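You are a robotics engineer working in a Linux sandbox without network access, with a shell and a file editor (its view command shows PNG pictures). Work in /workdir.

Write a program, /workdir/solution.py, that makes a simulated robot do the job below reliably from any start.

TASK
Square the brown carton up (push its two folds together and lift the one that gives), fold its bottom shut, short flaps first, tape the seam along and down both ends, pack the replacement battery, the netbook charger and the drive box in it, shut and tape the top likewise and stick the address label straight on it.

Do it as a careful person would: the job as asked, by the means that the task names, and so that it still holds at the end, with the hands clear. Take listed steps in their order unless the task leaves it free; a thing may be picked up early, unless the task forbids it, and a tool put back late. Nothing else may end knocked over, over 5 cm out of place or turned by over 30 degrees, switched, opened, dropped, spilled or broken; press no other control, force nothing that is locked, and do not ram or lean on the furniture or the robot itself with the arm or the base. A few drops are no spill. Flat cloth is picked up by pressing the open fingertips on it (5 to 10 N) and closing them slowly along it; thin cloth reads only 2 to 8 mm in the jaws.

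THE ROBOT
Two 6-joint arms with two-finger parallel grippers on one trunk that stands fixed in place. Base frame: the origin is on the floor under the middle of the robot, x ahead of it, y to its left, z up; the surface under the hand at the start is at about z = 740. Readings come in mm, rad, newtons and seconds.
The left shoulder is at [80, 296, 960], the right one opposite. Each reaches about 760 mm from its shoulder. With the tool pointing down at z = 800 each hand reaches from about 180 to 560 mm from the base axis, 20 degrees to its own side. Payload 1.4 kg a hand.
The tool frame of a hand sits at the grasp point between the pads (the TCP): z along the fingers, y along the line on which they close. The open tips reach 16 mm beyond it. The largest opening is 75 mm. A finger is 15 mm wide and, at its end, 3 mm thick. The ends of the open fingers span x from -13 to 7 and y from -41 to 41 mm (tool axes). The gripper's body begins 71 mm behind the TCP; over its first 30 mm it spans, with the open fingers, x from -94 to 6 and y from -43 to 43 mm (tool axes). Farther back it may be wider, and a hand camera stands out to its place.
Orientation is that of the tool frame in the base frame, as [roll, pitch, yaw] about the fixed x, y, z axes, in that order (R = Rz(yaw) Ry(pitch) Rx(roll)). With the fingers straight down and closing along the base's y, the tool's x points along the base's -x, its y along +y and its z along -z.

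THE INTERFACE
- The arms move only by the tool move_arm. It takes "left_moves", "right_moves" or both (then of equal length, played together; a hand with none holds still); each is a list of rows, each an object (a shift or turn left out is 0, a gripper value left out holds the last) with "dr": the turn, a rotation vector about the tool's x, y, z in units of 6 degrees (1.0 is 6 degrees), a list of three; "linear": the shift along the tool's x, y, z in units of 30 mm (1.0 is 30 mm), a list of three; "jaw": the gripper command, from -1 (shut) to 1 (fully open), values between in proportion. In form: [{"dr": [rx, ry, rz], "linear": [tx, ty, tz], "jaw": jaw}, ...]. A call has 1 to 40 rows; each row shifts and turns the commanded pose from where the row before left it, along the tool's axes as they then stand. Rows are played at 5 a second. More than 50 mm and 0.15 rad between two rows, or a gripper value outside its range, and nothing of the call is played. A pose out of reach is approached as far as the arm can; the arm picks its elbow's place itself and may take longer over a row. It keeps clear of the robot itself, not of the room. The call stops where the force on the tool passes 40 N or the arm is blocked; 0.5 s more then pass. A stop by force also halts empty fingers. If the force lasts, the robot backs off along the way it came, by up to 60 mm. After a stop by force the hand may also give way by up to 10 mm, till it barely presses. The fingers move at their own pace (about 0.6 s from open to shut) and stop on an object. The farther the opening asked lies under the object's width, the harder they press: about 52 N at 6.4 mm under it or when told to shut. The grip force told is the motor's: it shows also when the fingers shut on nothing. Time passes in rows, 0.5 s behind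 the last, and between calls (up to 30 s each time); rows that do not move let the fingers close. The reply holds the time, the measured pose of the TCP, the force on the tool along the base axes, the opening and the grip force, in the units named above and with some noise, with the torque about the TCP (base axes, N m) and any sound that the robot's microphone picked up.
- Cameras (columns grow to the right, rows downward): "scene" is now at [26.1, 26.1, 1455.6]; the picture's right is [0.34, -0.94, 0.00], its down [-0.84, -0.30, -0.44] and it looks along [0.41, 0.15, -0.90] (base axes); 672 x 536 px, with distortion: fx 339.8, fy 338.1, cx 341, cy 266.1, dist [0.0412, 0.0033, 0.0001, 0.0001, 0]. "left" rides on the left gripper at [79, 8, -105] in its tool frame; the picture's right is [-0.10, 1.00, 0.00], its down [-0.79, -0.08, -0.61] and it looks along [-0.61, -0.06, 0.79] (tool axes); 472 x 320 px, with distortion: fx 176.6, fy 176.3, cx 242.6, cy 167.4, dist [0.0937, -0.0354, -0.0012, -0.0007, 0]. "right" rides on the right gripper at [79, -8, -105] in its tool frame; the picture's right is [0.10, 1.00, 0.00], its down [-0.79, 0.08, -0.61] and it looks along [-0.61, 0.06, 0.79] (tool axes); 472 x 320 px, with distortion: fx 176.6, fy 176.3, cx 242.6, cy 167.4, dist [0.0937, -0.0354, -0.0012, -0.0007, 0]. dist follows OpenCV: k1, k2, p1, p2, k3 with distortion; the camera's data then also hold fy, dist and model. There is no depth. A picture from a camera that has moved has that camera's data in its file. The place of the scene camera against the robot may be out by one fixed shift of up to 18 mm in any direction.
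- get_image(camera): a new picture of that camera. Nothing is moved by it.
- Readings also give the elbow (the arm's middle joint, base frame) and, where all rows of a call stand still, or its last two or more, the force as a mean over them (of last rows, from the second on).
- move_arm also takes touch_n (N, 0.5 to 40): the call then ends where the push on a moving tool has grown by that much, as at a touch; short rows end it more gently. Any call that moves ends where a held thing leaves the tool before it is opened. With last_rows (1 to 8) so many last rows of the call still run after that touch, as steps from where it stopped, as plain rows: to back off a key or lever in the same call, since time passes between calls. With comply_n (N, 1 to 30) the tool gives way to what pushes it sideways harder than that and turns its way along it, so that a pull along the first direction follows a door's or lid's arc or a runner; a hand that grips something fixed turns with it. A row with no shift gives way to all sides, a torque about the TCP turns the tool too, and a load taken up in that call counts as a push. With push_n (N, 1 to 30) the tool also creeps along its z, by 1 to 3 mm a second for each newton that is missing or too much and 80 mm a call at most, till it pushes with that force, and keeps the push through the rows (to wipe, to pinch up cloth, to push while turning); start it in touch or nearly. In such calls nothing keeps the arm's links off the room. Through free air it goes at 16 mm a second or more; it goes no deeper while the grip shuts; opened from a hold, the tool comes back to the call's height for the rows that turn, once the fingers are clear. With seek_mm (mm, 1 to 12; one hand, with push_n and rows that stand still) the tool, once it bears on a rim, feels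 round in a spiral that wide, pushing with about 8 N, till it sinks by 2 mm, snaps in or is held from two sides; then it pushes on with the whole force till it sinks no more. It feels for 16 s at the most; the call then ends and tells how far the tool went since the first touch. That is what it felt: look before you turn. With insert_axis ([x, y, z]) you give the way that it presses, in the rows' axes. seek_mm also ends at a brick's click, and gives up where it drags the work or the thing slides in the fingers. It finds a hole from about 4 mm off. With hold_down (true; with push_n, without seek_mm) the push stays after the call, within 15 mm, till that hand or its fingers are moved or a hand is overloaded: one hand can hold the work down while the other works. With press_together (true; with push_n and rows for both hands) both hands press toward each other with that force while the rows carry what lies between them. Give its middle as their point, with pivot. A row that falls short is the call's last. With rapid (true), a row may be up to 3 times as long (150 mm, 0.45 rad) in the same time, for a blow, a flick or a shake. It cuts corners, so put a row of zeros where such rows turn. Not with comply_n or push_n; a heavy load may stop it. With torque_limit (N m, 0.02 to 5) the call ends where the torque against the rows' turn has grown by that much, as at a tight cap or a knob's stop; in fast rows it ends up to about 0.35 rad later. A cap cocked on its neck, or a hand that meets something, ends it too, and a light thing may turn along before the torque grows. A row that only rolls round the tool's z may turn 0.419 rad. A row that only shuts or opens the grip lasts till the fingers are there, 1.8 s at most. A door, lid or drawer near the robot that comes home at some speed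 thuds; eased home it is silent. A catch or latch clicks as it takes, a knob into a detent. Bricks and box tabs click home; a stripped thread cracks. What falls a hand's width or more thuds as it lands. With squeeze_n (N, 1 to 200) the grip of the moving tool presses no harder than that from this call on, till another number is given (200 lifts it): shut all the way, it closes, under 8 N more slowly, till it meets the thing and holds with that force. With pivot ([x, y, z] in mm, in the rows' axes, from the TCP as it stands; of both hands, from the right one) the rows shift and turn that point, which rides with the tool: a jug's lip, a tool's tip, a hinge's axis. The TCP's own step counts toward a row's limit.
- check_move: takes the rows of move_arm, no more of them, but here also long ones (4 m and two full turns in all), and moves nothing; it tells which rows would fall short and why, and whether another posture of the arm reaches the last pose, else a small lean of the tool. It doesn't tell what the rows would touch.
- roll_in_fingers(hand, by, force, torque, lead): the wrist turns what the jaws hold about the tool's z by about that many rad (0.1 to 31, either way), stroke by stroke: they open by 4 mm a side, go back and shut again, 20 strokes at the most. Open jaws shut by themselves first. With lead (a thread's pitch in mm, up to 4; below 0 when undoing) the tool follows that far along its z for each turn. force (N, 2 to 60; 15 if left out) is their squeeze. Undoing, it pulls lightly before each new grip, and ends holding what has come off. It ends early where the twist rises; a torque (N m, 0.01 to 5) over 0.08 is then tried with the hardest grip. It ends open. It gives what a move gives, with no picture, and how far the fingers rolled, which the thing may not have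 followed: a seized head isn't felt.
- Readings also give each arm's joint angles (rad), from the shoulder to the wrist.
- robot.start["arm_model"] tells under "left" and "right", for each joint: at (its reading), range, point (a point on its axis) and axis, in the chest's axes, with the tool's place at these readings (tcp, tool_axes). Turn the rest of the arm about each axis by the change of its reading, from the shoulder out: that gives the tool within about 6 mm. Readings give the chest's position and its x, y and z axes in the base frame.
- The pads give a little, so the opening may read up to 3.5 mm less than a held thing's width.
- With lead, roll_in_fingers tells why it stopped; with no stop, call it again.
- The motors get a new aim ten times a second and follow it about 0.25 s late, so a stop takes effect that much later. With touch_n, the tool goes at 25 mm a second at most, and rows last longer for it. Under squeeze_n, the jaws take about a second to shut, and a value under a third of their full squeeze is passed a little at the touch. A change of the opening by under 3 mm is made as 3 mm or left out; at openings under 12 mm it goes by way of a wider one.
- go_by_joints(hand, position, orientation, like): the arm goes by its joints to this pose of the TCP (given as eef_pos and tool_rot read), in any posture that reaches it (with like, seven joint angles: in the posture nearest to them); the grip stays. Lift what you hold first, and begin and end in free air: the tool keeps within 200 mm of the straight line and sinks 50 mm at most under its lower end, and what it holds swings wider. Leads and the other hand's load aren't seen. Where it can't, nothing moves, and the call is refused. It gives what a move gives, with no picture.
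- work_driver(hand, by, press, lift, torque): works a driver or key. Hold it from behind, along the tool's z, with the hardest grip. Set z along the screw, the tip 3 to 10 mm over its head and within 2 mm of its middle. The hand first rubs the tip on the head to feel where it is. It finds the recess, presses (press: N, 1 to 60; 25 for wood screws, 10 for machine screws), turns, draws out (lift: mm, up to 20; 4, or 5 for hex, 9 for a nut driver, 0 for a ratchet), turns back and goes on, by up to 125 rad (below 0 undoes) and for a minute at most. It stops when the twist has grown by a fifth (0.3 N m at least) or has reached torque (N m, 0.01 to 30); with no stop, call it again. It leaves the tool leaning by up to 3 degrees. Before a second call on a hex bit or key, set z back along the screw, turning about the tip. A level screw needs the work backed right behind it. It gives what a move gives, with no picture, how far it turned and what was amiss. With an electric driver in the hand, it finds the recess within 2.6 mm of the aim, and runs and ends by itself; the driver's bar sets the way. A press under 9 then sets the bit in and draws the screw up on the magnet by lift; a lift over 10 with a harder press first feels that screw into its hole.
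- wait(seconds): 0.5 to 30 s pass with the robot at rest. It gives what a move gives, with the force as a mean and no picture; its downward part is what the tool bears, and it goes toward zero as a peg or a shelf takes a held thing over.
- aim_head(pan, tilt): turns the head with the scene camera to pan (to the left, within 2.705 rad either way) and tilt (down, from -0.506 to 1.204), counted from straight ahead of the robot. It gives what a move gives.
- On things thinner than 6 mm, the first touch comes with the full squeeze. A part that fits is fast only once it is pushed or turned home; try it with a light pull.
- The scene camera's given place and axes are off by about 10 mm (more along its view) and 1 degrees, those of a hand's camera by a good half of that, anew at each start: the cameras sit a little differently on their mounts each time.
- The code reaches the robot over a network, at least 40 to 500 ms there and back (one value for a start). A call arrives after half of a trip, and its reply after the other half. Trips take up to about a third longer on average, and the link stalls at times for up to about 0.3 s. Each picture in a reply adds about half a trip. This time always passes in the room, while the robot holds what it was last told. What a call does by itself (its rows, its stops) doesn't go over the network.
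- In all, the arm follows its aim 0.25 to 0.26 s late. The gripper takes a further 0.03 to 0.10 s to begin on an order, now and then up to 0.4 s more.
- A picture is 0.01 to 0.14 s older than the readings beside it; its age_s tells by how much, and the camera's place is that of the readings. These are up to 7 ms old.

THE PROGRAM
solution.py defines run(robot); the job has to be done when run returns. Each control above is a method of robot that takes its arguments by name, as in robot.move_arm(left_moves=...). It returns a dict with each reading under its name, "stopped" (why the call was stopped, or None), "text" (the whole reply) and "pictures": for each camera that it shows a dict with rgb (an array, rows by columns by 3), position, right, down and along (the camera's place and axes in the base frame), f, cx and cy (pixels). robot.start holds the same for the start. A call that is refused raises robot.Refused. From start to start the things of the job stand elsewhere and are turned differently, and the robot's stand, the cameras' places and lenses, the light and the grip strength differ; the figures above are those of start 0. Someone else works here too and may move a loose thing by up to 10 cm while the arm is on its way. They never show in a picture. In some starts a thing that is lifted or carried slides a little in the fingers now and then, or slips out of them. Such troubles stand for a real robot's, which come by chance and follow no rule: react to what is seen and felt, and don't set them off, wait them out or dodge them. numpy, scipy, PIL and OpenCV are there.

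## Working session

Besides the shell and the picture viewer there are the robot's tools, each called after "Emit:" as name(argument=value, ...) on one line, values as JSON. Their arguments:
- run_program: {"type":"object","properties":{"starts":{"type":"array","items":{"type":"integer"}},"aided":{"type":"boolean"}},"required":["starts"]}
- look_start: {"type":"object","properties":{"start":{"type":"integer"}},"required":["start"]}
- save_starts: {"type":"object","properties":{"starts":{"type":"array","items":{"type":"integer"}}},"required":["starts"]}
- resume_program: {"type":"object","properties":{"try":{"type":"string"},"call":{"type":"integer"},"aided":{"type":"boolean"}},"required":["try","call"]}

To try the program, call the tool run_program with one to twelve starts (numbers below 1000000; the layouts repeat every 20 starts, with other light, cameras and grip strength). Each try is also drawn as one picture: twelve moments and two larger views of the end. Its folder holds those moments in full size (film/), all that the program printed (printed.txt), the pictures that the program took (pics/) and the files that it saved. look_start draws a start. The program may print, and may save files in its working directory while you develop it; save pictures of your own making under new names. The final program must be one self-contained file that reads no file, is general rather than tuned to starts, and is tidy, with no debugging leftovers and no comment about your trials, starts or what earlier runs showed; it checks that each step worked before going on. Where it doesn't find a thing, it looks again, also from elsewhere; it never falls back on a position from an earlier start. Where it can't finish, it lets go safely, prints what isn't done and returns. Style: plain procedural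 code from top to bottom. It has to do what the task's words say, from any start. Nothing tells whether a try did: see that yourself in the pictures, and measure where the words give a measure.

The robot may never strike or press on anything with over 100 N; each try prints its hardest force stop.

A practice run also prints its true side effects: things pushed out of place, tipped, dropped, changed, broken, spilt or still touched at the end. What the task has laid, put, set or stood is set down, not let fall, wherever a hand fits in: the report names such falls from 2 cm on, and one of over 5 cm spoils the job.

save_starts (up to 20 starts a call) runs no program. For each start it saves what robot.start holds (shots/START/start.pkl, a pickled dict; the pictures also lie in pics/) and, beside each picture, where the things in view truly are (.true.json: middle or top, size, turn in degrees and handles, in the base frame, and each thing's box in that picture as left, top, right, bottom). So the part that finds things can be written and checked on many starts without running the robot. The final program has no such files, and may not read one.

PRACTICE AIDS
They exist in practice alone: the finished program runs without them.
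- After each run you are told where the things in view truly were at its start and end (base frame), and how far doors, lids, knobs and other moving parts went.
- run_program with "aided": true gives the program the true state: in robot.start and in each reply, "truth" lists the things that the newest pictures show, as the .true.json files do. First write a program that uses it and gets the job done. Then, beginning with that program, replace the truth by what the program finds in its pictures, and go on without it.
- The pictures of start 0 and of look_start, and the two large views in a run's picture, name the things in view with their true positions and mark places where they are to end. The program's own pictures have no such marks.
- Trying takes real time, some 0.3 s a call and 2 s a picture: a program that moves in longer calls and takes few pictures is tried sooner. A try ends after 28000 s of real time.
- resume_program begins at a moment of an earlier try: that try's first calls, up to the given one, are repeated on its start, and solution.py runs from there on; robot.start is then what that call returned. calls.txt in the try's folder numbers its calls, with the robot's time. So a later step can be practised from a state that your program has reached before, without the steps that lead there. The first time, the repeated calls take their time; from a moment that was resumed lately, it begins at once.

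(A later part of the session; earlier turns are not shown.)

```bash
cd /workdir; cat src/things.py src/handle.py
```

```text
# ---------------------------------------------------------------- the things of the job
# A thing has a state (x, y, turn in degrees, then any angles of its own) and a model: a list of parts, or a
# function of those angles that gives one. A part is a box with rounded upright edges and a kind of look.
# The opened carton's rim is 161 mm high while it stands on its unfolded top flaps, and 94 mm once it stands on its bottom.

TABLE = 740.0
DARK, WHITE, CARD, RED, BLUE, PAPER, ROLL, UNSEEN = range(8)
HALF = vec(113, 73, 45.5)       # half the squared carton: along the seam, across it, along its walls
FLAP = 70.0
ITEMS = ("battery", "charger", "drive box")
things = {}


def part(middle, half, kind, bevel=0.5, axes=np.eye(3)):
    return np.array(middle, float), axes, np.array(half, float), kind, bevel


MODELS = {
    "battery": [part((0, 0, 9), (93.5, 22.6, 8.4), DARK, 2)],
    "charger": [part((0, 0, 14), (45.5, 19.5, 12.6), DARK, 4)],
    "drive box": [part((0, 0, 11), (50, 28, 11), BLUE)],
    "feeder": [part((0, 5, 36.2), (60, 56, 36.2), DARK, 3), part((0, -25.2, 75), (38.4, 57.5, 0.2), WHITE)],
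    "gun": [part((35.4, 9, 29.4), (53.4, 53.4, 24.4), ROLL, 53.4), part((35.2, 9.1, 54.4), (37.3, 37.3, 0.5), RED, 37.3),
            part((-89.2, -18, 29.9), (64.6, 10.1, 14.3), RED, 5), part((141, -50.3, 28), (11.7, 11.7, 27.5), DARK, 11.7),
            part((110, -33, 28), (28, 22, 27), UNSEEN, 15), part((-15, -5, 3), (30, 30, 3), UNSEEN, 10)],
    "leaflet": [part((0, -28, 133), (210, 149, 1), PAPER, 0.5, turn(X, 63))],
    "carton": [part((140.8, 0, 6.3), (109.8, 116.2, 5.8), CARD), part((-39.6, 0, 3.7), (70.7, 114.6, 3.5), CARD),
               part((30, 79.5, 12), (2.9, 33, 0.1), DARK), part((30, -80, 12), (2.9, 33, 0.1), DARK)],
}


def flap_axes(inward, angle):
    """The way a flap points when it is folded in by an angle, and the way it moves on."""
    c, s = np.cos(np.radians(angle)), np.sin(np.radians(angle))
    return Z * c + inward * s, inward * c - Z * s


def hinges(rim):
    """Middle and inward direction of the hinges of the two short and the two long upper flaps."""
    return [(Z * (rim - 4) - way * 111.5, way) for way in (X, -X)] + [(Z * rim - way * 71.5, way) for way in (Y, -Y)]


def standing(state):
    """The opened carton on end: state is the height of its rim, the angles of its upper flaps and its skew."""
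    rim, skew, parts = state[0], turn(Z, -state[5]), []
    for k, (hinge, inward) in enumerate(hinges(rim)):
        hinge, inward = (hinge, skew @ inward) if k < 2 else (skew @ hinge, inward)
        flap_length, flap_half, wall_half = (72, 67, 70) if k < 2 else (71, 108, 113)
        wall = 2 * (hinge[2] - rim + HALF[2])
        panels = [(hinge, *flap_axes(inward, state[1 + k]), flap_length, flap_half), (hinge, -Z, inward, wall, wall_half),
                  (hinge - Z * wall, -Z, inward, flap_length, flap_half)]
        parts += [part(start + along * length / 2, (length / 2, half, 1.5), CARD, axes=axes_of(along, np.cross(face, along), face))
                  for start, along, face, length, half in panels[:2 + int(rim > 120)]]
    return parts


def lying(state):
    """The same carton on its side, with the flaps of its state toward -y and the middle of its lowest wall as its place."""
    shift, over = turn(Z, -state[5]) @ Y * 71.5 + Y * 1.5 - Z * (state[0] - HALF[2]), turn(X, 90)
    return [(over @ (middle + shift), over @ axes, *rest) for middle, axes, *rest in standing(state)]


def taped(rim):
    return standing([rim, 90, 90, 90, 90, 0])


def new_thing(name, *state, model=None):
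    things[name] = SimpleNamespace(name=name, state=vec(*state), model=model or MODELS[name], mirage=np.zeros(3))
    return things[name]


def frame_of(state):
    """The place on the table and the axes that a state stands for."""
    return state[..., :3] * vec(1, 1, 0) + Z * TABLE, about(2, np.radians(state[..., 2]))


def placed(state, pose):
    """A pose that is given in the frame of a state, in the base frame."""
    origin, axes = frame_of(state)
    return origin + apply(axes, pose[0]), axes @ pose[1]


def placed_balls(state, balls):
    origin, axes = frame_of(state)
    return with_radii(origin[..., None, :] + balls[:, :3] @ back(axes), balls[:, 3])


def with_radii(middles, radii):
    return np.concatenate([middles, np.broadcast_to(np.asarray(radii)[:, None], middles.shape[:-1] + (1,))], -1)


def parts_of(thing, state=None):
    state = thing.state if state is None else state
    origin, axes = frame_of(state)
    model = thing.model(state[3:]) if callable(thing.model) else thing.model
    return [(origin + axes @ middle, axes @ own, *rest) for middle, own, *rest in model]


def balls_of(parts, spacing=28):
    """Points all over the surface of some parts, as balls without a radius."""
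    balls = []
    for middle, axes, half, _, bevel in parts:
        grid = np.stack(np.meshgrid(*[np.linspace(-1, 1, int(2 * h / spacing) + 2) for h in half]), -1).reshape(-1, 3)
        grid = grid[np.abs(grid).max(1) == 1] * half
        core = np.clip(grid[:, :2], bevel - half[:2], half[:2] - bevel)
        grid[:, :2] = core + (grid[:, :2] - core) * (bevel / np.maximum(size(grid[:, :2] - core), bevel))[:, None]
        balls.append(np.c_[middle + grid @ axes.T, np.zeros(len(grid))])
    return np.vstack(balls)

# ---------------------------------------------------------------- finding, sliding and carrying things

def refit(view, thing, widest):
    """Fit a thing to a view, looking for it farther and farther off. Tells the share of its edges that fit."""
    expected, found = thing.state.copy(), []
    expected[6:8] *= expected[6:8] > 30     # a long flap that is not creased stands straight
    spread = vec(12, 12, 8, 0.01, 4, 4, 8, 8, 3)[:len(expected)]
    all_round = np.arange(-90, 270 if thing.name == "gun" else 90, 7.5)
    for reach, turns in ((0, ()), (35, np.arange(-20, 21, 4)), (125, np.arange(-48, 49, 6)), (300, all_round)):
        if reach <= widest and (not found or max(fit for fit, _ in found) < 0.64):
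            thing.state = expected.copy()
            if reach:
                search(view, thing, expected[0] + vec(-reach, reach), expected[1] + vec(-reach, reach), expected[2] + turns)
            fit = adjust([view], [thing], [(thing.state, thing.state.copy(), spread)], (8, 5, 3))[0]
            found.append((fit - min(apart(thing.state, expected), 120) / 1500, thing.state))
    fit, thing.state = max(found, key=lambda one: one[0])
    if fit < 0.42:
        thing.state = expected
    return fit


def seek(name):
    """Look all round for a thing that has fallen or doesn't show: with the head, then with the empty hands."""
    thing, found = things[name], []
    expected = thing.state.copy()
    spots = vec(*expected[:2], TABLE) + grid_of((-120, 0, 120), (-120, 0, 120), (15,))
    empty = [arm for arm in bot.arms.values() if not len(arm.holds)]
    for arm, pose in [(None, None)] + [(arm, pose) for arm in empty for pose in survey_poses(arm, spots, 2)]:
        thing.state = expected.copy()
        park(*[one for one in empty if one is not arm])
        if arm:
            travel(arm, pose)
        found.append((refit(look(arm.side if arm else "scene"), thing, 300), thing.state))
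        if found[-1][0] > 0.55:
            break
    fit, thing.state = max(found, key=lambda one: one[0])
    if fit < 0.42:
        raise Trouble("the %s is not to be seen" % name)
    bot.fallen.discard(name)
    park(*empty)


def locate(name, camera="scene"):
    """Find a thing anew, also where it has been moved. Tells how far it lay from where it was thought to be.

    Where a hand's camera doesn't show it in its place, the hands make way for the head's, and come back if it is still there."""
    thing = things[name]
    expected = thing.state.copy()
    if camera == "scene" or refit(look(camera), thing, 125) < 0.42 or apart(thing.state, expected) > 20:
        poses = [(arm, arm.goal) for arm in bot.arms.values() if not len(arm.holds)]
        park(*[arm for arm, _ in poses])
        if refit(look("scene"), thing, 300) < 0.42:
            seek(name)
        if camera != "scene":
            if apart(thing.state, expected) > 14:
                return np.inf
            for arm, pose in poses:
                reach_to(arm, pose)
            thing.state = expected.copy()
            if refit(look(camera), thing, 0) < 0.5 or apart(thing.state, expected) > 18:
                thing.state = expected
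    return apart(thing.state, expected)


def tell_apart(state, shapes):
    """Find the carton anew near a state, in that one of some shapes which fits best. A shape is a model and its angles."""
    park(*bot.arms.values())
    view, found = look("scene"), []
    for model, angles in shapes:
        carton = new_thing("carton", *state[:3], *angles, model=model)
        found.append((refit(view, carton, 125), carton))
    fit, things["carton"] = max(found, key=lambda one: one[0])
    if fit < 0.42:
        locate("carton")


def still_there(name):
    """Whether a thing is where it was, as far as it shows past the arms. If not, it is found anew; a false alarm is kept in mind."""
    thing = things[name]
    expected = thing.state.copy()
    refit(look("scene"), thing, 125)
    seen, thing.state = thing.state, expected
    if min(apart(seen, expected), apart(seen, thing.mirage)) < 12:
        return True
    if locate(name) < 12:
        thing.mirage = seen
    return False


def has_changed(before):
    """Whether the picture shows the carton as it is now thought to be, rather than as it was before. It is found anew."""
    park(*bot.arms.values())
    view, after = look("scene"), things["carton"]
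    fit = refit(view, after, 125)
    things["carton"] = before
    if fit < 0.55 and refit(view, before, 125) > max(fit + 0.1, 0.5):
        return False
    things["carton"] = after
    if fit < 0.42:
        locate("carton")
    return True


def look_round():
    """See whether things are still where they were, and find those that have been moved or have fallen."""
    park(*bot.arms.values())
    for name in list(bot.fallen):
        seek(name)
    view = look("scene")
    for thing in things.values():
        expected = thing.state.copy()
        if thing.name == "carton":
            if refit(view, thing, 125) < 0.42:
                locate("carton")
        elif refit(view, thing, 0) > 0.5 or refit(view, thing, 125) < 0.6 or apart(thing.state, expected) < 12:
            thing.state = expected


def apart(a, b):
    """The distance between two states, with a degree counted as 1.5 mm."""
    return size((a[..., :3] - b[..., :3]) * vec(1, 1, 1.5))


def tip_pose(point, R, at=TIP):
    return point - apply(R, at), R


def backed(pose, by):
    """A pose drawn back along the fingers."""
    return pose[0] - pose[1][..., 2] * by, pose[1]


def in_frame(frame, pose):
    return frame[0] + apply(frame[1], pose[0]), frame[1] @ pose[1]


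def raised(pose, by):
    return pose[0] + Z * by, pose[1]


def reach_to(arm, pose):
    travel(arm, pose)
    settle(arm)


def press(arm, path, push, **options):
    """Follow a path in touch with something."""
    return follow((arm, path, push), learn=False, **options)


def leave(*moves):
    """Stop pushing and leave from where the hands have got to. Each move is an arm and its shift."""
    poses = [pose_of(arm) for arm, _ in moves]
    follow(*[(arm, [(p, R)] * 2 + line((p, R), (p + by, R), 12), np.zeros(3)) for (arm, by), (p, R) in zip(moves, poses)], learn=False)


def let_off(arm, by):
    leave((arm, by))


def tools(tilts, turns=30, rolls=30):
    """Tool orientations at these angles from straight down, leaning to all sides and rolled all ways."""
    return np.array([turn(Z, az) @ turn(-Y, tilt) @ turn(Z, roll) @ tool_axes(-Z, X) for tilt in tilts
                     for az in (range(0, 360, turns) if tilt else (0,)) for roll in range(0, 360, rolls)])


def tilt_of(R):
    return np.degrees(np.arccos(np.clip(-R[..., 2, 2], -1, 1)))


def states_between(a, b, step=8.0):
    return a[:3] + (b[:3] - a[:3]) * np.r_[0, eased(int(apart(a, b) / step) + 2)][:, None]


def way_round(a, b, step=8.0):
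    """States along which the standing carton is slid from one to another, on a curve that clears what stays in its place."""
    footprint = balls_of([part(Z * 50, (113, 73, 25), CARD)], 20)
    straight, bulges = states_between(a, b, step), grid_of(range(-90, 31, 30), range(-60, 61, 30), (0,))
    if room_for(straight, footprint)[0].min() > 22:
        return straight
    ways = straight + bulges[:, None] * np.sin(np.linspace(0, np.pi, len(straight)))[:, None]
    room = np.array([min(room_for(way[1:-1], footprint)[0].min(), on_table(way).min() - 50, 22) for way in ways])
    return ways[np.argmax(room - size(ways - straight).max(1) / 20)]


def rub(moves, force):
    """Press fingertips on a thing, take it along and leave it. Each move is an arm and its poses."""
    def nearer(arm, end):
        p, R = pose_of(arm)
        return arm.goal[0] + (end[0] - p) * vec(1, 1, 0), turn(Z, np.degrees(rotvec(end[1] @ R.T)[2])) @ arm.goal[1]

    follow(*[(arm, line(arm.goal, raised(path[0], 8), 10)) for arm, path in moves])
    follow(*[(arm, line(arm.goal, path[0], 4) + path[:1] * 2, -Z * force) for arm, path in moves], learn=False)
    follow(*[(arm, path, (unit(path[-1][0] - path[0][0] + 1e-6) / 2 - Z) * force) for arm, path in moves], learn=False)
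    for _ in range(2):
        follow(*[(arm, line(arm.goal, nearer(arm, path[-1]), 4), arm.push) for arm, path in moves], learn=False)
    follow(*[(arm, [pose_of(arm)] * 2, -Z * force * 0.8) for arm, _ in moves], learn=False)
    leave(*[(arm, Z * 50) for arm, _ in moves])


def on_spots(spots, R):
    """The poses of all these orientations with the lowest edge of the fingertips on each of some spots."""
    return tuple(np.concatenate(one) for one in zip(*[tip_pose(spot + Z * 7.5 * np.abs(R[:, 2, :1]), R) for spot in spots]))


def slide(name, goal, spots, jaw, force=5, R=tools((0, 15, 30, 42))):
    """Slide a thing to a goal state by pressing the fingertips on one of some spots of its top."""
    thing = things[name]
    flat = thing.model is MODELS[name]
    poses = on_spots(spots, R[np.abs(R[:, 2, 1]) * jaw < 1])
    for _ in range(3):
        ends = placed(np.array([thing.state[:3], goal[:3]])[:, None], poses)
        ease = {side: np.min([ease_of(arm, raised(ends, z), (name, "table"), NOBODY, jaw) for z in (0, 50)], axis=(0, 1))
                .clip(None, 20) - tilt_of(poses[1]) / 8 for side, arm in bot.arms.items()}
        arm = bot.arms[max(SIDES, key=lambda side: ease[side].max())]
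        pose = picked(poses, ease[arm.side].argmax())
        if ease[arm.side].max() < -4:
            raise Trouble("the %s is out of reach" % name)
        park(other(arm))
        arm.jaw = jaw
        reach_to(arm, raised(placed(thing.state, pose), 50))
        if locate(name, arm.side) > 25 if flat else not still_there(name):
            continue
        way = states_between if flat or thing.model is lying else way_round
        rub([(arm, [placed(state, pose) for state in way(thing.state, goal)])], force)
        thing.state[:3] = goal[:3]
        locate(name, arm.side if flat else "scene")
        if apart(thing.state, goal) < 14:
            break


def item_grips(name, tilts=range(-45, 46, 15), shifts=(0,)):
    """Poses of a hand that holds an item across its width, in the item's frame."""
    flip, tilt, shift = grid_of((1, -1), tilts, shifts).T
    R = turn(Y, tilt) @ tool_axes(-Z, X * flip[:, None])
    height = 4 + 7.5 * np.abs(R[:, 2, 0]) + max(0, 2 * MODELS[name][0][2][2] - 22)
    return tip_pose(np.c_[shift, 0 * shift, height] + R[:, :, 2] * vec(8, 0, 0), R)


def open_for(name):
    return min(75, 2 * MODELS[name][0][2][1] + 20)


def held_balls(model, grip, spacing=28):
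    balls = balls_of(model, spacing)
    return np.c_[(balls[:, :3] - grip[0]) @ grip[1], np.full(len(balls), 2.0)]


def grip_seen(arm, name, grip, cameras):
    """The hand's pose in the frame of what it holds, as some cameras show it: the thing may have slid between the pads."""
    views, (p, R) = [look(camera) for camera in cameras], pose_of(arm)

    def slid(by):
        return shifted(grip, np.r_[grip[1] @ by[:3], grip[1] @ np.radians(by[3:])])

    def model(by):
        at, axes = slid(by)[0], R @ slid(by)[1].T
        return [(p + axes @ (middle - at) - Z * TABLE, axes @ own, *rest) for middle, own, *rest in MODELS[name]]

    thing = SimpleNamespace(model=model, state=np.zeros(9))
    free = [(thing.state, 0, vec(1e-3, 1e-3, 1e-3, 6, 0.7, 5, 0.7, 4, 0.7))] + [(view.nudge, 0, 2 * NUDGE_SPREAD) for view in views]
    fits = adjust(views, [thing], free, (9, 6, 4, 3))
    return slid(thing.state[3:]) if max(fits) > 0.4 else grip


def take(arm, name, grip, jaw, widths, squeeze, load):
    """Grip a thing. Tells whether it is in the hand; it is not if it had been moved or the jaws missed it."""
    thing = things[name]
    arm.jaw = jaw
    reach_to(arm, backed(placed(thing.state, grip), 55))
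    if locate(name, arm.side) > 20:
        return False
    pose = placed(thing.state, grip)
    go(arm, *backed(pose, 30), step=10)
    stopped = go(arm, *pose, step=7, learn=False)
    if not stopped and lag(arm) < 7:
        settle(arm)
    set_jaw(arm, 0, squeeze_n=squeeze)
    if stopped or np.abs(arm.width - widths).min() > 5:
        set_jaw(arm, jaw)
        go(arm, *backed(pose, 55), step=10, learn=False)
        return False
    grip = grip[0] + X * ((pose_of(arm)[0] - pose[0]) @ frame_of(thing.state)[1]), grip[1]
    arm.holds, arm.load = held_balls(MODELS[name], grip), (load[0], (load[1] - grip[0]) @ grip[1])
    arm.held = SimpleNamespace(name=name, state=things.pop(name).state, grip=grip, jaw=jaw, width=arm.width)
    return True


def dropped(arm):
    """Note that what the hand held now lies somewhere under it, on the table or in the open carton. Tells its name."""
    held, carton = arm.held, things["carton"]
    p, R = pose_of(arm)
    axes = R @ held.grip[1].T
    p = p - axes @ held.grip[0]
    origin, carton_axes = frame_of(carton.state)
    inside = carton.model is standing and carton.state[3] < 120 and (np.abs((p - origin) @ carton_axes)[:2] < HALF[:2]).all()
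    if held.name not in ITEMS or not inside:
        new_thing(held.name, *p[:2], np.degrees(np.arctan2(axes[1, 0], axes[0, 0])))
        bot.fallen.add(held.name)
    arm.held, arm.holds, arm.load = None, (), None
    return held.name


def set_down(arm, pose, jaw):
    """Lower what the hand holds from a little above a pose till it rests, and open the jaws."""
    go(arm, *raised(pose, 2), step=6, learn=False)
    arm.load = None
    press(arm, [raised(pose, 1), pose, pose], np.zeros(3))
    arm.held, arm.holds = None, ()
    set_jaw(arm, jaw)


def put_down(arm, goal):
    """Lay what the hand holds on the table."""
    held = arm.held
    travel(arm, raised(placed(goal, held.grip), 40))
    pose = placed(goal, grip_seen(arm, held.name, held.grip, (arm.side,)))
    go(arm, *raised(pose, 20), step=8)
    settle(arm)
    set_down(arm, pose, held.jaw)
    new_thing(held.name, *goal)
    go(arm, *backed(pose, 55), step=10)
    locate(held.name, arm.side)


WEIGHTS = {"battery": 3.0, "charger": 1.8, "drive box": 1.3}


def take_item(arm, name, grip):
    half = MODELS[name][0][2]
    return take(arm, name, grip, open_for(name), 2 * half[1:] - 1, 14 if name == "drive box" else 35, (WEIGHTS[name], Z * half[2]))


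def grip_ease(arm, name, states, grips, without=()):
    """The ease of each grip on an item in each state."""
    poses = placed(states[:, None], grips)
    return np.minimum(*[ease_of(arm, backed(poses, by), ("table",), NOBODY, open_for(name), without + (name,)) for by in (0, 55)])


def fetch_nearer(name):
    """Slide an item that no grip reaches to where one does."""
    now, balls = things[name].state, balls_of(MODELS[name])
    states = now + grid_of(range(-135, 76, 15), range(-75, 76, 15), (0,))
    gripping = np.max([grip_ease(arm, name, states, item_grips(name)).max(1) for arm in bot.arms.values()], axis=0)
    room = [gaps(placed_balls(on_way, balls), skip=(name, "table")).min(1) + 5 for on_way in (states, (states + now) / 2)]
    ease = np.min([gripping, on_table(placed_balls(states, balls)).min(1) + 20] + room, axis=0)
    slide(name, states[np.argmax(np.minimum(ease, 20) - apart(states, now) / 20)], [Z * 2 * MODELS[name][0][2][2]], 0)


def hindrance(name, states):
    """How much an item lies in the way of later steps, for each of its states."""
    return sum(np.clip(5 - item_gap(name, states, zone) / 7, 0, 5) for zone in bot.needed)


def awkwardness(name, states):
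    """How hard it will be for the left hand to take an item for packing, beside the carton as it then stands."""
    new_thing("open carton", *bot.packing, 94, 0, 0, 0, 0, 0, model=standing)
    ease = [grip_ease(bot.arms["left"], name, states, grips, ITEMS + ("carton",)).max(1)
            for grips in (bot.packing_grips[name], item_grips(name))]
    del things["open carton"]
    return 5 * (ease[0] < 10) + 8 * (np.maximum(*ease) < 10)


def best_move(name, zone, handy, movable, taker="left"):
    """The best way to put an item down outside a zone: score, arm, grip and goal. The movable items may have to give way."""
    grips, now = item_grips(name), things[name].state
    states = grid_of(np.arange(bot.table[0] + 12, 600, 25), np.arange(bot.table[1] - 14, -400, -24), now[2] + np.arange(-90, 91, 15))
    states = states[(item_gap(name, states, zone) > 16) & (apart(states, now) > 20)]
    spread = placed_balls(states, balls_of(MODELS[name], 50))
    room = gaps(spread, skip=movable + (name, "table")).min(1)
    cost = apart(states, now) / 100 + np.clip(50 - room, 0, 30) / 6
    cost += sum(3 * (thing_gap(spread, things[item]).min(1) < 35) for item in movable)
    cost += 99 * ((room < 20) | (on_table(spread).min(1) < -12)) + (0 if handy else hindrance(name, states))
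    states, cost = (a[np.argsort(cost)[:min(1200, (cost < 99).sum())]] for a in (states, cost))
    if handy:
        cost += sum(40 * (grip_ease(bot.arms[taker], name, states, some, movable).max(1) < 10) for some in (handy, grips))
    else:
        cost += awkwardness(name, states)
    options = [(-np.inf, None, None, None)]
    for arm in bot.arms.values():
        here = np.minimum(grip_ease(arm, name, now[None], grips)[0], 18)
        if here.max() > 2 and len(states):
            some = picked(grips, here > 2)
            ease = np.minimum(grip_ease(arm, name, states, some, movable), here[here > 2])
            score = ease * 0.7 - 100 * (ease < 2) - cost[:, None] - tilt_of(some[1]) / 12
            i, k = np.unravel_index(score.argmax(), score.shape)
            options.append((score[i, k], arm, picked(some, k), states[i]))
    return max(options, key=lambda option: option[0])


def move_item(name, zone, handy=None, movable=()):
    """Put an item down outside a zone; if there is room, also off the places needed later and where it is handy for packing.

    With handy, some grips, it goes where the left hand can take it by one of these, or else at all.
    Where the hand that reaches it finds no such place, it lays it down for the other hand."""
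    for _ in range(6):
        now = things[name].state[None]
        gap = -np.inf if handy else item_gap(name, now, zone)[0]
        score, arm, grip, goal = best_move(name, zone, handy, movable)
        if score < -70 and 1 < gap < (np.inf if arm else 10):
            return
        if arm is None:
            fetch_nearer(name)
            continue
        relayed = score < -70
        if relayed:
            score, arm, grip, goal = best_move(name, NOBODY, item_grips(name), movable, other(arm).side)
        if score < -70:
            raise Trouble("no room for the " + name)
        before, after = (hindrance(name, state) + 8 * (awkwardness(name, state) > 8) for state in (now, goal[None]))
        if gap > 10 and after > before - 2:
            return
        place = placed_balls(goal, balls_of([part(Z, MODELS[name][0][2] + vec(12, 20, 0), UNSEEN)], 14))
        in_way = [item for item in movable if item_gap(item, things[item].state[None], place) < 10]
        if in_way or movable and grip_ease(arm, name, goal[None], stacked([grip])) < 5:
            for item in in_way:
                move_item(item, np.vstack([zone, place]))
            movable = ()
            continue
        park(other(arm))
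        if take_item(arm, name, grip):
            go(arm, *raised(arm.goal, 45), step=10)
            put_down(arm, goal)
            if not relayed:
                return
    raise Trouble("the %s could not be moved" % name)


def items_after(name):
    return tuple(item for item in ITEMS[ITEMS.index(name) + 1:] if item in things)


def item_gap(name, states, zone):
    """How far an item lies from the low balls of a zone, for each of its states."""
    low = zone[zone[:, 2] - zone[:, 3] < TABLE + 45]
    cells = np.unique((low[:, :2] / 8).round(), axis=0) * 8
    origin, axes = frame_of(states)
    x, y = np.moveaxis(np.abs((cells - origin[:, None, :2]) @ axes[:, :2, :2]) - MODELS[name][0][2][:2], -1, 0)
    return corner_gap(x, y).min(1)


def clear_zone(zone):
    """Move the items out of a zone."""
    for name in ITEMS:
        if name in things and item_gap(name, things[name].state[None], zone)[0] < 10:
            move_item(name, zone)
```

```bash
cd /workdir; cat src/label.py src/main.py src/debug.py; cat off.py; ls runs | tail -15; ls shots
```

```text
# ---------------------------------------------------------------- the label
# It is pinched at the end that sticks out of the feeder, and laid along the seam. A label's frame has y toward its free end.

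FREE = 98.0                                     # its length beyond the fingertips
PIN = 30.0                                      # where the other hand pins it down


def pinch_at(camera_side, pitch, y, z):
    return tip_pose(vec(0, y, z), pinching(camera_side, Z, pitch)[1])


def peeling_poses(camera_side, pitch):
    """The hand before the feeder, at the label and on its way off with it, in the feeder's frame."""
    return [pinch_at(camera_side, pitch, y - 67, z + 75) for y, z in ((-34, 5), (0, 2), (-4, 14), (-20, 35), (-50, 70), (-55, 135))]


def sticking_poses(camera_side, pitch):
    """The hand that brings the label's free end down on the carton and swings down about it, in the label's frame there."""
    return [pinch_at(camera_side, pitch, 57 - FREE * np.cos(a), 4 + FREE * np.sin(a) + up)
            for a, up in zip(np.radians(np.r_[pitch + 12, np.linspace(pitch + 12, 0, 13)]), [40] + [0] * 13)]


def leaving_poses(camera_side, pitch):
    """The hand that slips off the label once that is pressed on."""
    return [pinch_at(camera_side, pitch, 57 - FREE + y, 4 + z) for y, z in ((0, 3), (-8, 5), (-16, 6), (-30, 10), (-45, 28))]


def on_top(spot, pose):
    """A pose in the frame of a label that lies at a spot of the shut carton."""
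    return placed(things["carton"].state, raised(placed(spot, pose), 97 - TABLE))


def fingertips(spot, R, y, z=0):
    return on_top(spot, tip_pose(vec(0, y, z) + Z * 7.5 * np.abs(R[..., 2, :1]), R))


def pinner(arm, spot, partner):
    """The ease and the orientation of the hand that pins the label's free end down while the other lets go of it."""
    R = tools((0, 15, 30, 45, 55), 20, 30)
    ease = np.minimum(*[ease_of(arm, fingertips(spot, R, PIN, z), ("carton",), partner, 0) for z in (0, 45)])
    k = np.argmax(np.minimum(ease, 15) - tilt_of(R) / 15)
    return ease[k], R[k]


def presser(spot):
    """The arm that presses the label on, and its orientation with the fingertips side by side."""
    R, options = tools((0, 15, 30, 42), 30, 30), []
    R = R[np.abs(R[:, 2, 1]) < 0.01]
    for arm in bot.arms.values():
        ease = np.min([ease_of(arm, fingertips(spot, R, y, z), ("carton",), NOBODY, 36) for y in (-48, 48) for z in (0, 35)], axis=0)
        score = np.minimum(ease, 15) + 8 * np.abs(R[:, 0, 1]) - tilt_of(R) / 15
        options.append((score.max(), arm, R[score.argmax()]))
    return max(options, key=lambda option: option[0])[1:]


def peeling_ease(arm, camera_side, pitch):
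    poses = placed(things["feeder"].state, stacked(peeling_poses(camera_side, pitch)))
    return ease_of(arm, poses, ("feeder",), NOBODY, 30, ITEMS).min()


def label_plan():
    """The ease and the way to label: the arm, the side of its camera and its pitch at the feeder, the spot on the carton,
    the pitch there and the other hand's orientation."""
    options = []
    for arm in bot.arms.values():
        for camera_side in (1, -1):
            taking = max((min(peeling_ease(arm, camera_side, pitch), 18) - abs(pitch - 35) / 5, pitch) for pitch in range(25, 56, 5))
            for y, way, pitch in grid_of((-22, 22), (-90, 90), (35, 45)):
                spot = vec(0, y, way)
                poses = on_top(spot, stacked(sticking_poses(camera_side, pitch) + leaving_poses(camera_side, pitch)))
                ease = ease_of(arm, poses, ("carton",), NOBODY, 10).min()
                if ease > 0:
                    pressing, R = pinner(other(arm), spot, body(arm, joints_for(arm, *picked(poses, [-5, -1]))[0], 10).reshape(-1, 4))
                    options.append((min(ease, taking[0], pressing) - pitch / 10, arm, camera_side, taking[1], spot, pitch, R))
    return max(options, key=lambda option: option[0], default=(-99,))


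def take_label(arm, camera_side, pitch):
    """Pinch the label and peel it off. If the jaws catch the feeder's lip, they try again farther out."""
    feeder = things["feeder"]
    park(other(arm))
    arm.jaw = 30
    for _ in range(3):
        reach_to(arm, placed(feeder.state, peeling_poses(camera_side, pitch)[0]))
        if locate("feeder", arm.side) < 20:
            break
    before, at, *away = [placed(feeder.state, pose) for pose in peeling_poses(camera_side, pitch)]
    for short in np.outer((0, 5, 10), frame_of(feeder.state)[1][:, 1]):
        go(arm, before[0] - short, before[1], step=6)
        settle(arm)
        go(arm, at[0] - short, at[1], step=5)
        set_jaw(arm, 0, squeeze_n=40)
        if arm.width < 2.5:
            break
        set_jaw(arm, 30)
    else:
        go(arm, *before, step=6, learn=False)
        raise Trouble("the jaws caught the feeder")
    away = [(p - short, R) for p, R in [at] + away]
    follow((arm, sum((line(a, b, 6) for a, b in zip(away, away[1:])), [])), learn=False)
    arm.holds = np.array([(x, 0, z, 12) for x in (-30, 0, 30) for z in (30, 70, 105)], float)


def dab(arm, spot, R, y):
    go(arm, *fingertips(spot, R, y, 16), step=8)
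    go(arm, *fingertips(spot, R, y, 2), step=6, learn=False)
    press(arm, [fingertips(spot, R, y)] * 3, -Z * 8)


def stick_label(arm, camera_side, spot, pitch, R):
    helper = other(arm)
    for _ in range(3):
        reach_to(arm, on_top(spot, sticking_poses(camera_side, pitch)[0]))
        if still_there("carton"):
            break
    above, first, *arc = [on_top(spot, pose) for pose in sticking_poses(camera_side, pitch)]
    go(arm, *above, step=8)
    go(arm, *raised(first, 12), step=6)
    settle(arm)
    follow((arm, line(arm.goal, first, 4) + arc), learn=False)
    arm.holds = ()
    helper.jaw = 0
    reach_to(helper, fingertips(spot, R, PIN, 45))
    dab(helper, spot, R, PIN)
    arm.jaw = 8
    off = [on_top(spot, pose) for pose in leaving_poses(camera_side, pitch)]
    follow((arm, [raised(arc[-1], z) for z in (1, 2, 3)] + sum((line(a, b, 4) for a, b in zip(off, off[1:])), [])), learn=False)
    park(arm)
    let_off(helper, Z * 35)


def press_label(spot):
    arm, R = presser(spot)
    park(other(arm))
    arm.jaw = 36
    reach_to(arm, fingertips(spot, R, 12, 35))
    for y in (12, -10, -30, -48, 30, 48):
        dab(arm, spot, R, y)
        let_off(arm, Z * 16)
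    go(arm, *raised(arm.goal, 20))


def check_label(spot):
    """Find the label on the carton and see that it lies along the seam."""
    locate("carton")
    place = on_top(spot, (np.zeros(3), np.eye(3)))[0]
    yaw = things["carton"].state[2] + spot[2]
    label = SimpleNamespace(name="label", state=vec(*place[:2], yaw), model=[part(Z * 97.5, (38, 57, 0.2), WHITE)])
    fit = refit(look("scene"), label, 35)
    if fit < 0.42 or abs(label.state[2] - yaw) > 10:
        raise Trouble("the label does not lie straight on the carton")


def label_in_hand():
    return any(len(arm.holds) and not arm.held for arm in bot.arms.values())


def apply_label():
    if not label_in_hand():
        if label_plan()[0] < -3:
            slide("carton", facing(things["carton"].state, bot.work), [Z * 97], 75, 10)
        ease, *bot.labelling = label_plan()
        if ease < -10:
            raise Trouble("the label can't be brought to the carton")
        take_label(*bot.labelling[:3])
    arm, camera_side, _, spot, pitch, R = bot.labelling
    stick_label(arm, camera_side, spot, pitch, R)
    press_label(spot)
    check_label(spot)


def return_label():
    """Leave a label that could not be stuck on where it came from."""
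    arm, camera_side, pitch = bot.labelling[:3]
    before, at, *away = [placed(things["feeder"].state, pose) for pose in peeling_poses(camera_side, pitch)]
    travel(arm, away[-1])
    go(arm, *raised(at, 4), step=8, learn=False)
    arm.holds = ()
    set_jaw(arm, 20)
    go(arm, *before, step=6, learn=False)
    park(arm)

# ---------------------------------------------------------------- the job

def plan_places():
    """Choose the places for the work as if the items were not there; they are moved out of the way."""
    real = dict(things)
    for name in ITEMS:
        del things[name]
    bot.work, bot.grip = work_place()
    squaring, gun = squaring_place(), new_thing("gun", *ready_place())
    tipping, bot.packing = tipping_place(bot.work), packing_place()
    bot.packing_grips = packing_grips(bot.packing)
    upturned, upright = landing(squaring, 161, bot.work)[3], landing(on_its_side(tipping), 94, bot.packing)[3]
    bot.needed = [placed_balls(squaring, squaring_space()), placed_balls(tipping, tipping_space()), balls_of(parts_of(gun))]
    bot.needed += [swept(a, facing(a, b), (122, 85, 30)) for a, b in (
        (upturned, bot.work), (bot.work, tipping), (upright, bot.packing), (bot.packing, bot.work))]
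    things.update(real)


def make_room():
    """While all items are still easy to get at, move those that lie where the carton will be, or will bar the way to them."""
    for name in ITEMS:
        now = things[name].state[None]
        if min(item_gap(name, now, zone)[0] for zone in bot.needed) < 10 or awkwardness(name, now) > 8:
            move_item(name, bot.needed[0], None, items_after(name))


def square_up():
    for force in (21, 20, 22, 23):
        carton = things["carton"]
        if carton.model is lying:
            clear_zone(placed_balls(carton.state, squaring_space()))
        else:
            make_ready_to_square()
        if open_carton(force):
            return
    raise Trouble("the carton does not open")


def stand_on_end():
    carton = things["carton"]
    if carton.model is lying and not stand_up(bot.work if carton.state[3] > 120 else packing_place()):
        raise Trouble("the jaws missed or lost the carton's flap")


def shut_short_flaps():
    if not fold_short_flaps():
        raise Trouble("a short flap did not go down")


def shut_long_flaps():
    if not fold_long_flaps():
        raise Trouble("a long flap did not go down")


def ready_the_gun():
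    turn_gun(ready_place())


def put_the_gun_back():
    turn_gun(bot.home)


STEPS = (("find the things", survey),
         ("plan the work", plan_places),
         ("make room", make_room),
         ("square the carton up", square_up),
         ("stand it bottom up", stand_on_end),
         ("fold the bottom's short flaps", shut_short_flaps),
         ("fold the bottom's long flaps", shut_long_flaps),
         ("lay the tape gun ready", ready_the_gun),
         ("tape the bottom", tape),
         ("tip the carton over", tip_over),
         ("stand it upright", stand_on_end),
         ("pack it", pack),
         ("fold the top's short flaps", shut_short_flaps),
         ("fold the top's long flaps", shut_long_flaps),
         ("tape the top", tape),
         ("put the tape gun back", put_the_gun_back),
         ("stick the label on", apply_label))


def let_go():
    """Bring both hands clear, after putting what they hold back where it came from."""
    for arm in bot.arms.values():
        arm.point = TIP
        if not arm.held and arm.jaw < 5 and 0.5 < arm.width < 9:
            set_jaw(arm, 20)
        here = pose_of(arm)
        if gaps(body(arm, arm.q)).min() < 20:
            let_off(arm, Z * 35 - here[1][:, 2] * 25)
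    for arm in sorted(bot.arms.values(), key=lambda arm: bool(arm.held)):
        if arm.held:
            put_down(arm, arm.held.state)
        park(arm)


def attempt(step):
    """Do a step, from a fresh look at the table, and try it again if it goes wrong. Tells whether it is done."""
    faults = Trouble, bot.robot.Refused, ValueError         # the last comes from a search that is left with no choice
    for _ in range(3):
        try:
            if step is not survey:
                look_round()
            step()
            return True
        except faults as fault:
            print("Trouble:", fault)
        with suppress(*faults):
            let_go()
    if step is apply_label and label_in_hand():
        with suppress(*faults):
            return_label()
    return False


def run(robot):
    connect(robot)
    for k, (_, step) in enumerate(STEPS):
        if not attempt(step):
            print("Not done:", "; ".join(name for name, _ in STEPS[k:]))
            return
    print("The carton is packed, taped and labelled.")

import pickle,os,copy,time
np.set_printoptions(precision=1,suppress=True,linewidth=170)
DBG=SimpleNamespace(T={},n=0,aid=False)
NAMES={'battery':'replacement battery','charger':'netbook charger','drive box':'drive box','feeder':'label feeder','gun':'red tape gun','leaflet':'carton leaflet','carton':'brown carton'}
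_call=call
_print=print
LOG=open('log.txt','a',buffering=1)
def print(*a):
    _print(*a,file=LOG)
    if str(a[0]).startswith(('Trouble','Not','The carton')) or getattr(DBG,'loud',0): _print(DBG.n,*a)
def steps_from(k,last=99):
    for i,(name,step) in list(enumerate(STEPS[1:]))[k:last+1]:
        print('=====',i,name,'t',bot.reply.get('clock'))
        if not attempt(step): return print('Not done',i,name)
        cshow('done'); checkpoint(str(i+1))
    print('The carton is done')
def whole(robot):
    connect(robot); DBG.aid='truth' in robot.start
    for t in robot.start.get('truth') or []: DBG.T[t['name']]=t
    attempt(survey); errs(); print(bot.table,{n:t.state.round() for n,t in things.items()}); checkpoint('survey'); steps_from(0)
def call(name,**args):
    r=_call(name,**args); DBG.n+=1
    for t in r.get('truth') or []: DBG.T[t['name']]=t
    for k in r:
        if k not in bot.robot.start and 'allow a turn' not in k and 'mean' not in k and 'hardest' not in k and k not in('taken','stops so far') and 'stopped in' not in k: print(f'  [{DBG.n}] {k}: {str(r[k])[:160]}')
    if r.get('stopped'): print(f'  [{DBG.n}] STOP',r['stopped'][:200])
    return r
def world(): return dict(arms={h:dict(vars(a)) for h,a in bot.arms.items()},T=DBG.T,n=DBG.n,bot={k:v for k,v in vars(bot).items() if k not in('robot','reply','arms','labelling')},
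    things={n:{**vars(t),'model':t.model.__name__ if callable(t.model) else None if t.model is MODELS.get(n) else t.model} for n,t in things.items()})
def set_world(d):
    for h,a in bot.arms.items(): vars(a).update(d['arms'][h])
    vars(bot).update(d['bot']); DBG.T=d['T']; DBG.n=d['n']; things.clear()
    for n,t in d['things'].items(): things[n]=SimpleNamespace(**{'mirage':np.zeros(3),**t,'model':globals()[t['model']] if isinstance(t['model'],str) else t['model'] or MODELS.get(n)})
def keep(r,cam,tag):
    p=r['pictures'][cam]; cv2.imwrite(tag+'.png',p['rgb'][:,:,::-1]); pickle.dump(dict(p=p,truth=r.get('truth'),**world()),open(tag+'.pkl','wb'))
def snap(cam,tag): keep(call('get_image',camera=cam),cam,tag)
_view_from=view_from
def view_from(reply,camera):
    if bot.robot and 'stopped' in reply: keep(reply,camera,'v%03d_%s'%(DBG.n,camera))
    return _view_from(reply,camera)
def checkpoint(name,**extra):
    pickle.dump(dict(extra=extra,**world()),open(f'ck_{name}.pkl','wb')); print(f'== checkpoint {name} call {DBG.n}')
def restore(robot,path):
    L,R=connect(robot); d=pickle.load(open('/workdir/runs/'+path+'.pkl','rb')); set_world(d); take_readings(robot.start)
    return L,R,d.get('extra')
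def angles(): return ' '.join('%s:%d'%(''.join(w[0] for w in n.split()[2:]),t['now']) for n,t in sorted(DBG.T.items()) if 'now' in t and abs(t['now'])>2.5 and not n.endswith(('back wall','right wall')) and not ('bottom' in n and t['now']>88))
def cpose():
    T=DBG.T; f=np.array(T['brown carton']['centre']); b=T['brown carton back wall']; n=-unit(b['axis']); v=f-np.array(b['centre']); v=unit(v-n*(v@n))
    return (f+np.array(b['centre']))/2, np.column_stack([np.cross(v,n),v,n])
def cshow(tag='',fresh=False):
    if fresh: call('get_image',camera='scene')
    if 'brown carton' not in DBG.T: return print(f'#{DBG.n} {tag}')
    c,C=cpose(); t=DBG.T['brown carton']; print(f'#{DBG.n} {tag} c',c.round(),t['yaw'],'n',(C[:,2]*100).round().astype(int),angles())
def tshow(name,tag=''):
    t=DBG.T.get(NAMES[name],{}); print(f'#{DBG.n} {tag} {name} true',t.get('centre'),t.get('yaw'),t.get('tilt'),'mine',things[name].state if name in things else None)
def brief(arm,tag=''):
    p,R=pose_of(arm)
    print(f'   {tag} {arm.side[0]} p',p,'err',p-arm.goal[0],np.degrees(rotvec(R@arm.goal[1].T)),'felt',felt(arm),'F',arm.force.round(),'w',arm.width)
def errs():
    print('  ',*['%s%s'%(n[:3],vec(*(t.state[:2]-DBG.T[NAMES[n]]['centre'][:2]),(t.state[2]-DBG.T[NAMES[n]]['yaw']+90)%180-90).round()) for n,t in things.items() if NAMES.get(n) in DBG.T])
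def flapshow(arm):
    call('get_image',camera=arm.side); p,R=pose_of(arm); T=DBG.T
    k='brown carton back bottom flap' if things['carton'].state[3]>120 else min(('brown carton back top flap','brown carton front top flap'),key=lambda n:size(T[n]['centre']-p))
    print('   jaw',arm.jaw,arm.width,'flap in tool',((T[k]['centre']-p)@R).round(),'err',(p-arm.goal[0]).round(),angles())
def heldshow():
    if not DBG.aid: return
    m=DBG.held.model(DBG.held.state[3:]); A=m[0][1]; o=m[0][0]+Z*TABLE-A@vec(35.4,9,29.4); t=DBG.T.get('red tape gun',{}); print('      centre',o+A@vec(0,0,29),'true',t.get('centre'),'z',A[:,2]*100,'roller',o+A@ROLLER,{k:v for k,v in t.items() if k not in('name','box','centre','size')})
def nearest(arm,name='carton'):
    b=body(arm,arm.q,arm.width,()); g=np.array([box_gap(b,p) for p in parts_of(things[name])]); print('     near',*['b%d/p%d:%d'%(k%g.shape[1],k//g.shape[1],g.flat[k]) for k in np.argsort(g,None)[:4]])
def lshow():
    if 'address label' in DBG.T: print('     label',{k:v for k,v in DBG.T['address label'].items() if k not in('name','box')})
def watch(arm,target,tag,far=230,way=None):
    R=tools((0,20,40,60,75),30,30); mp,ma=MOUNT[arm.side]; ray=R@(ma@unit(vec(0,-.3,1))); p=target-ray*far-R@mp
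    e=np.minimum(ease_of(arm,(p,R)),25)+(0 if way is None else 20*ray@unit(way)); k=e.argmax(); travel(arm,(p[k],R[k])); call('wait',seconds=.5); snap(arm.side,tag)
def laidshow(arm,name):
    snap(arm.side,'laid_'+name[:3])
    if DBG.aid: cshow('out'); t=DBG.T[NAMES[name]]; o,F=frame_of(things['carton'].state); print('   true in carton',(t['centre']-o)@F,t['yaw']-things['carton'].state[2],t.get('tilt'))
LEADS=open('leads.txt','a',buffering=1)
def leadlog(arms,reply):
    for arm in arms:
        aim=arm.aim
        p,R=forward(arm.side,arm.q)[:2]; dr=np.degrees(size(rotvec(R.T@aim[1]))); dp=aim[0]-p
        if size(dp)>60 or reply['stopped']: _print(DBG.n,arm.side[0],'dr %.1f dp %.0f'%(dr,size(dp)),dp.round(),np.degrees(inverse(arm.side,*aim)[0]-arm.q),'F',arm.force.round(),'STOP' if reply['stopped'] else '',file=LEADS)
def auto(robot,count=99,aid=True):
    import glob
    connect(robot); q=np.r_[bot.arms['left'].q,bot.arms['right'].q]; best=(9,None)
    for f in sorted(glob.glob('/workdir/runs/*/ck_*.pkl')):
        if f.split('/')[3]<'081': continue
        d=pickle.load(open(f,'rb')); e=np.abs(np.r_[d['arms']['left']['q'],d['arms']['right']['q']]-q).max()
        if e<=best[0]: best=e,f
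    path=best[1][14:-4]; print('resuming',path,best[0]); restore(robot,path); DBG.aid='truth' in robot.start
    k=path.split('ck_')[1]; k=0 if k=='survey' else int(k); steps_from(k,k+count-1)

import sys
def trace(name,show):
    f=globals()[name]
    def wrapped(*a,**k):
        r=f(*a,**k)
        try:
            t=show(r,*a,**k)
            if t is not None: print(f'  [{DBG.n}]',name,*t)
        except Exception as e: print('trace',name,e)
        return r
    globals()[name]=wrapped
def caller(n=3): return sys._getframe(n).f_code.co_name
def offs(arm): return arm.side[0],(pose_of(arm)[0]-arm.goal[0]).round()
trace('refit',lambda r,v,t,w:(t.name,v.camera,'%.2f'%r,t.state) if r<0.6 or t.name=='label' else None)
trace('locate',lambda r,n,c='scene':(n,c,'%.0f'%r,things[n].state) if r>12 else None)
trace('seek',lambda r,n:(n,things[n].state))
trace('tell_apart',lambda r,*a:(things['carton'].state,))
trace('has_changed',lambda r,*a:(r,things['carton'].state))
trace('take',lambda r,arm,n,*a:(n,arm.side,r,arm.width))
trace('put_down',lambda r,arm,g:(arm.side,g))
trace('slide',lambda r,n,g,*a:(n,g,things[n].state))
trace('shove',lambda r,g:(g,things['carton'].state))
trace('drag',lambda r,g:(g,things['carton'].state))
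trace('grip_seen',lambda r,arm,n,g,c:(n,(r[0]-g[0]).round(),np.degrees(rotvec(g[1].T@r[1])).round()))
trace('best_move',lambda r,n,*a:(n,round(max(r[0],-999)),r[1] and r[1].side,things[n].state.round(),r[3]))
trace('work_place',lambda r:(r[0],))
trace('push_folds',lambda r,s,f:(r,f))
trace('landing',lambda r,*a:(round(r[0]),r[1].side,r[2],r[3]))
trace('break_flap',lambda r,f:(f,things['carton'].state))
trace('crease',lambda r,h,b,far:(h[1],far,things['carton'].state[4:8]))
trace('fold_short_flaps',lambda r:(r,things['carton'].state[4:8]))
trace('run_roller',lambda r,s,top,g,stops,off,rips:(off.round(),rips,*offs(bot.arms['right'])))
trace('settle',lambda r,*arms,**k:[x for a in arms for x in offs(a)] if max(lag(a) for a in arms)>6 else None)
trace('set_down',lambda r,arm,*a:offs(arm))
trace('pack_item',lambda r,n,s:(n,s,n not in things))
trace('label_plan',lambda r:(round(r[0]),r[1].side,*r[2:6]) if caller()=='apply_label' and len(r)>1 else None)
trace('take_label',lambda r,arm,*a:(arm.width,))
trace('dropped',lambda r,arm:(r,))
trace('sink',lambda r,arm,p,*a:((r[-1][0]-p[-1][0]).round(),) if size(r[-1][0]-p[-1][0])>1 else None)
for f in open('/workdir/parts.txt').read().split()+['debug']: exec(open(f'/workdir/src/{f}.py').read())
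print=_print
import sys,glob
from montage import montage
bot.arms={s:SimpleNamespace(side=s,bias=np.zeros(6),drive=np.zeros(6),cal=np.zeros(15),load=None,held=None,holds=(),push=np.zeros(3),point=TIP,jaw=40.,width=40.,q=vec(-0.95,0,1.25,1.2,np.pi/2,0)) for s in SIDES}
L,R=bot.arms['left'],bot.arms['right']
def load_view(path,camera=None,whole=True):
    d=pickle.load(open(path,'rb')); camera=camera or path[:-4].split('_')[-1]
    if whole and 'things' in d: set_world(d)
    else:
        for h,a in bot.arms.items(): vars(a).update({k:v for k,v in d['arms'][h].items() if k!='cal'})
    v=view_from({'pictures':{camera:d['p']}},camera); v.rgb=d['p']['rgb']; v.truth=d.get('truth'); return v
def drawn(view,k=2,shown=None,crop=True):
    im=cv2.resize(view.rgb[:,:,::-1],None,fx=k,fy=k,interpolation=cv2.INTER_CUBIC); mask=open_pixels(view); pose=camera_pose(view); U=[]
    cs=cv2.findContours((cv2.resize(mask,None,fx=k,fy=k)>.99).astype('u1'),cv2.RETR_LIST,cv2.CHAIN_APPROX_SIMPLE)[0]; cv2.drawContours(im,cs,-1,(255,0,255),1)
    for t in shown or things.values():
        m=edge_marks(view,t,mask,3); e=edge_errors(view,pose,parts_of(t),m)
        for u,e_,w in zip(m.pixels+m.normal*e[:,None],e,m.weight):
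            u=(u+.5)*k-.5; U.append(u); cv2.circle(im,tuple((u*16).astype(int)),14,(0,255,0) if abs(e_)<1 and w>.2 else (0,0,255),-1,cv2.LINE_AA,4)
    if crop and U: lo=np.maximum(np.min(U,0)-25,0).astype(int); hi=(np.max(U,0)+25).astype(int); im=im[lo[1]:hi[1],lo[0]:hi[0]]
    return im
def truth_of(run):
    T={}
    for f in sorted(glob.glob(f'/workdir/runs/{run}/*.pkl')):
        for t in pickle.load(open(f,'rb')).get('truth') or []: T[t['name']]=t
    return T
105_start153
105_start154
105_start155
106_start160
106_start161
106_start162
106_start163
106_start164
106_start165
106_start166
106_start167
106_start168
106_start169
106_start170
106_start171
0
1
10
11
12
13
14
15
16
17
18
19
2
3
4
5
6
7
8
9
```

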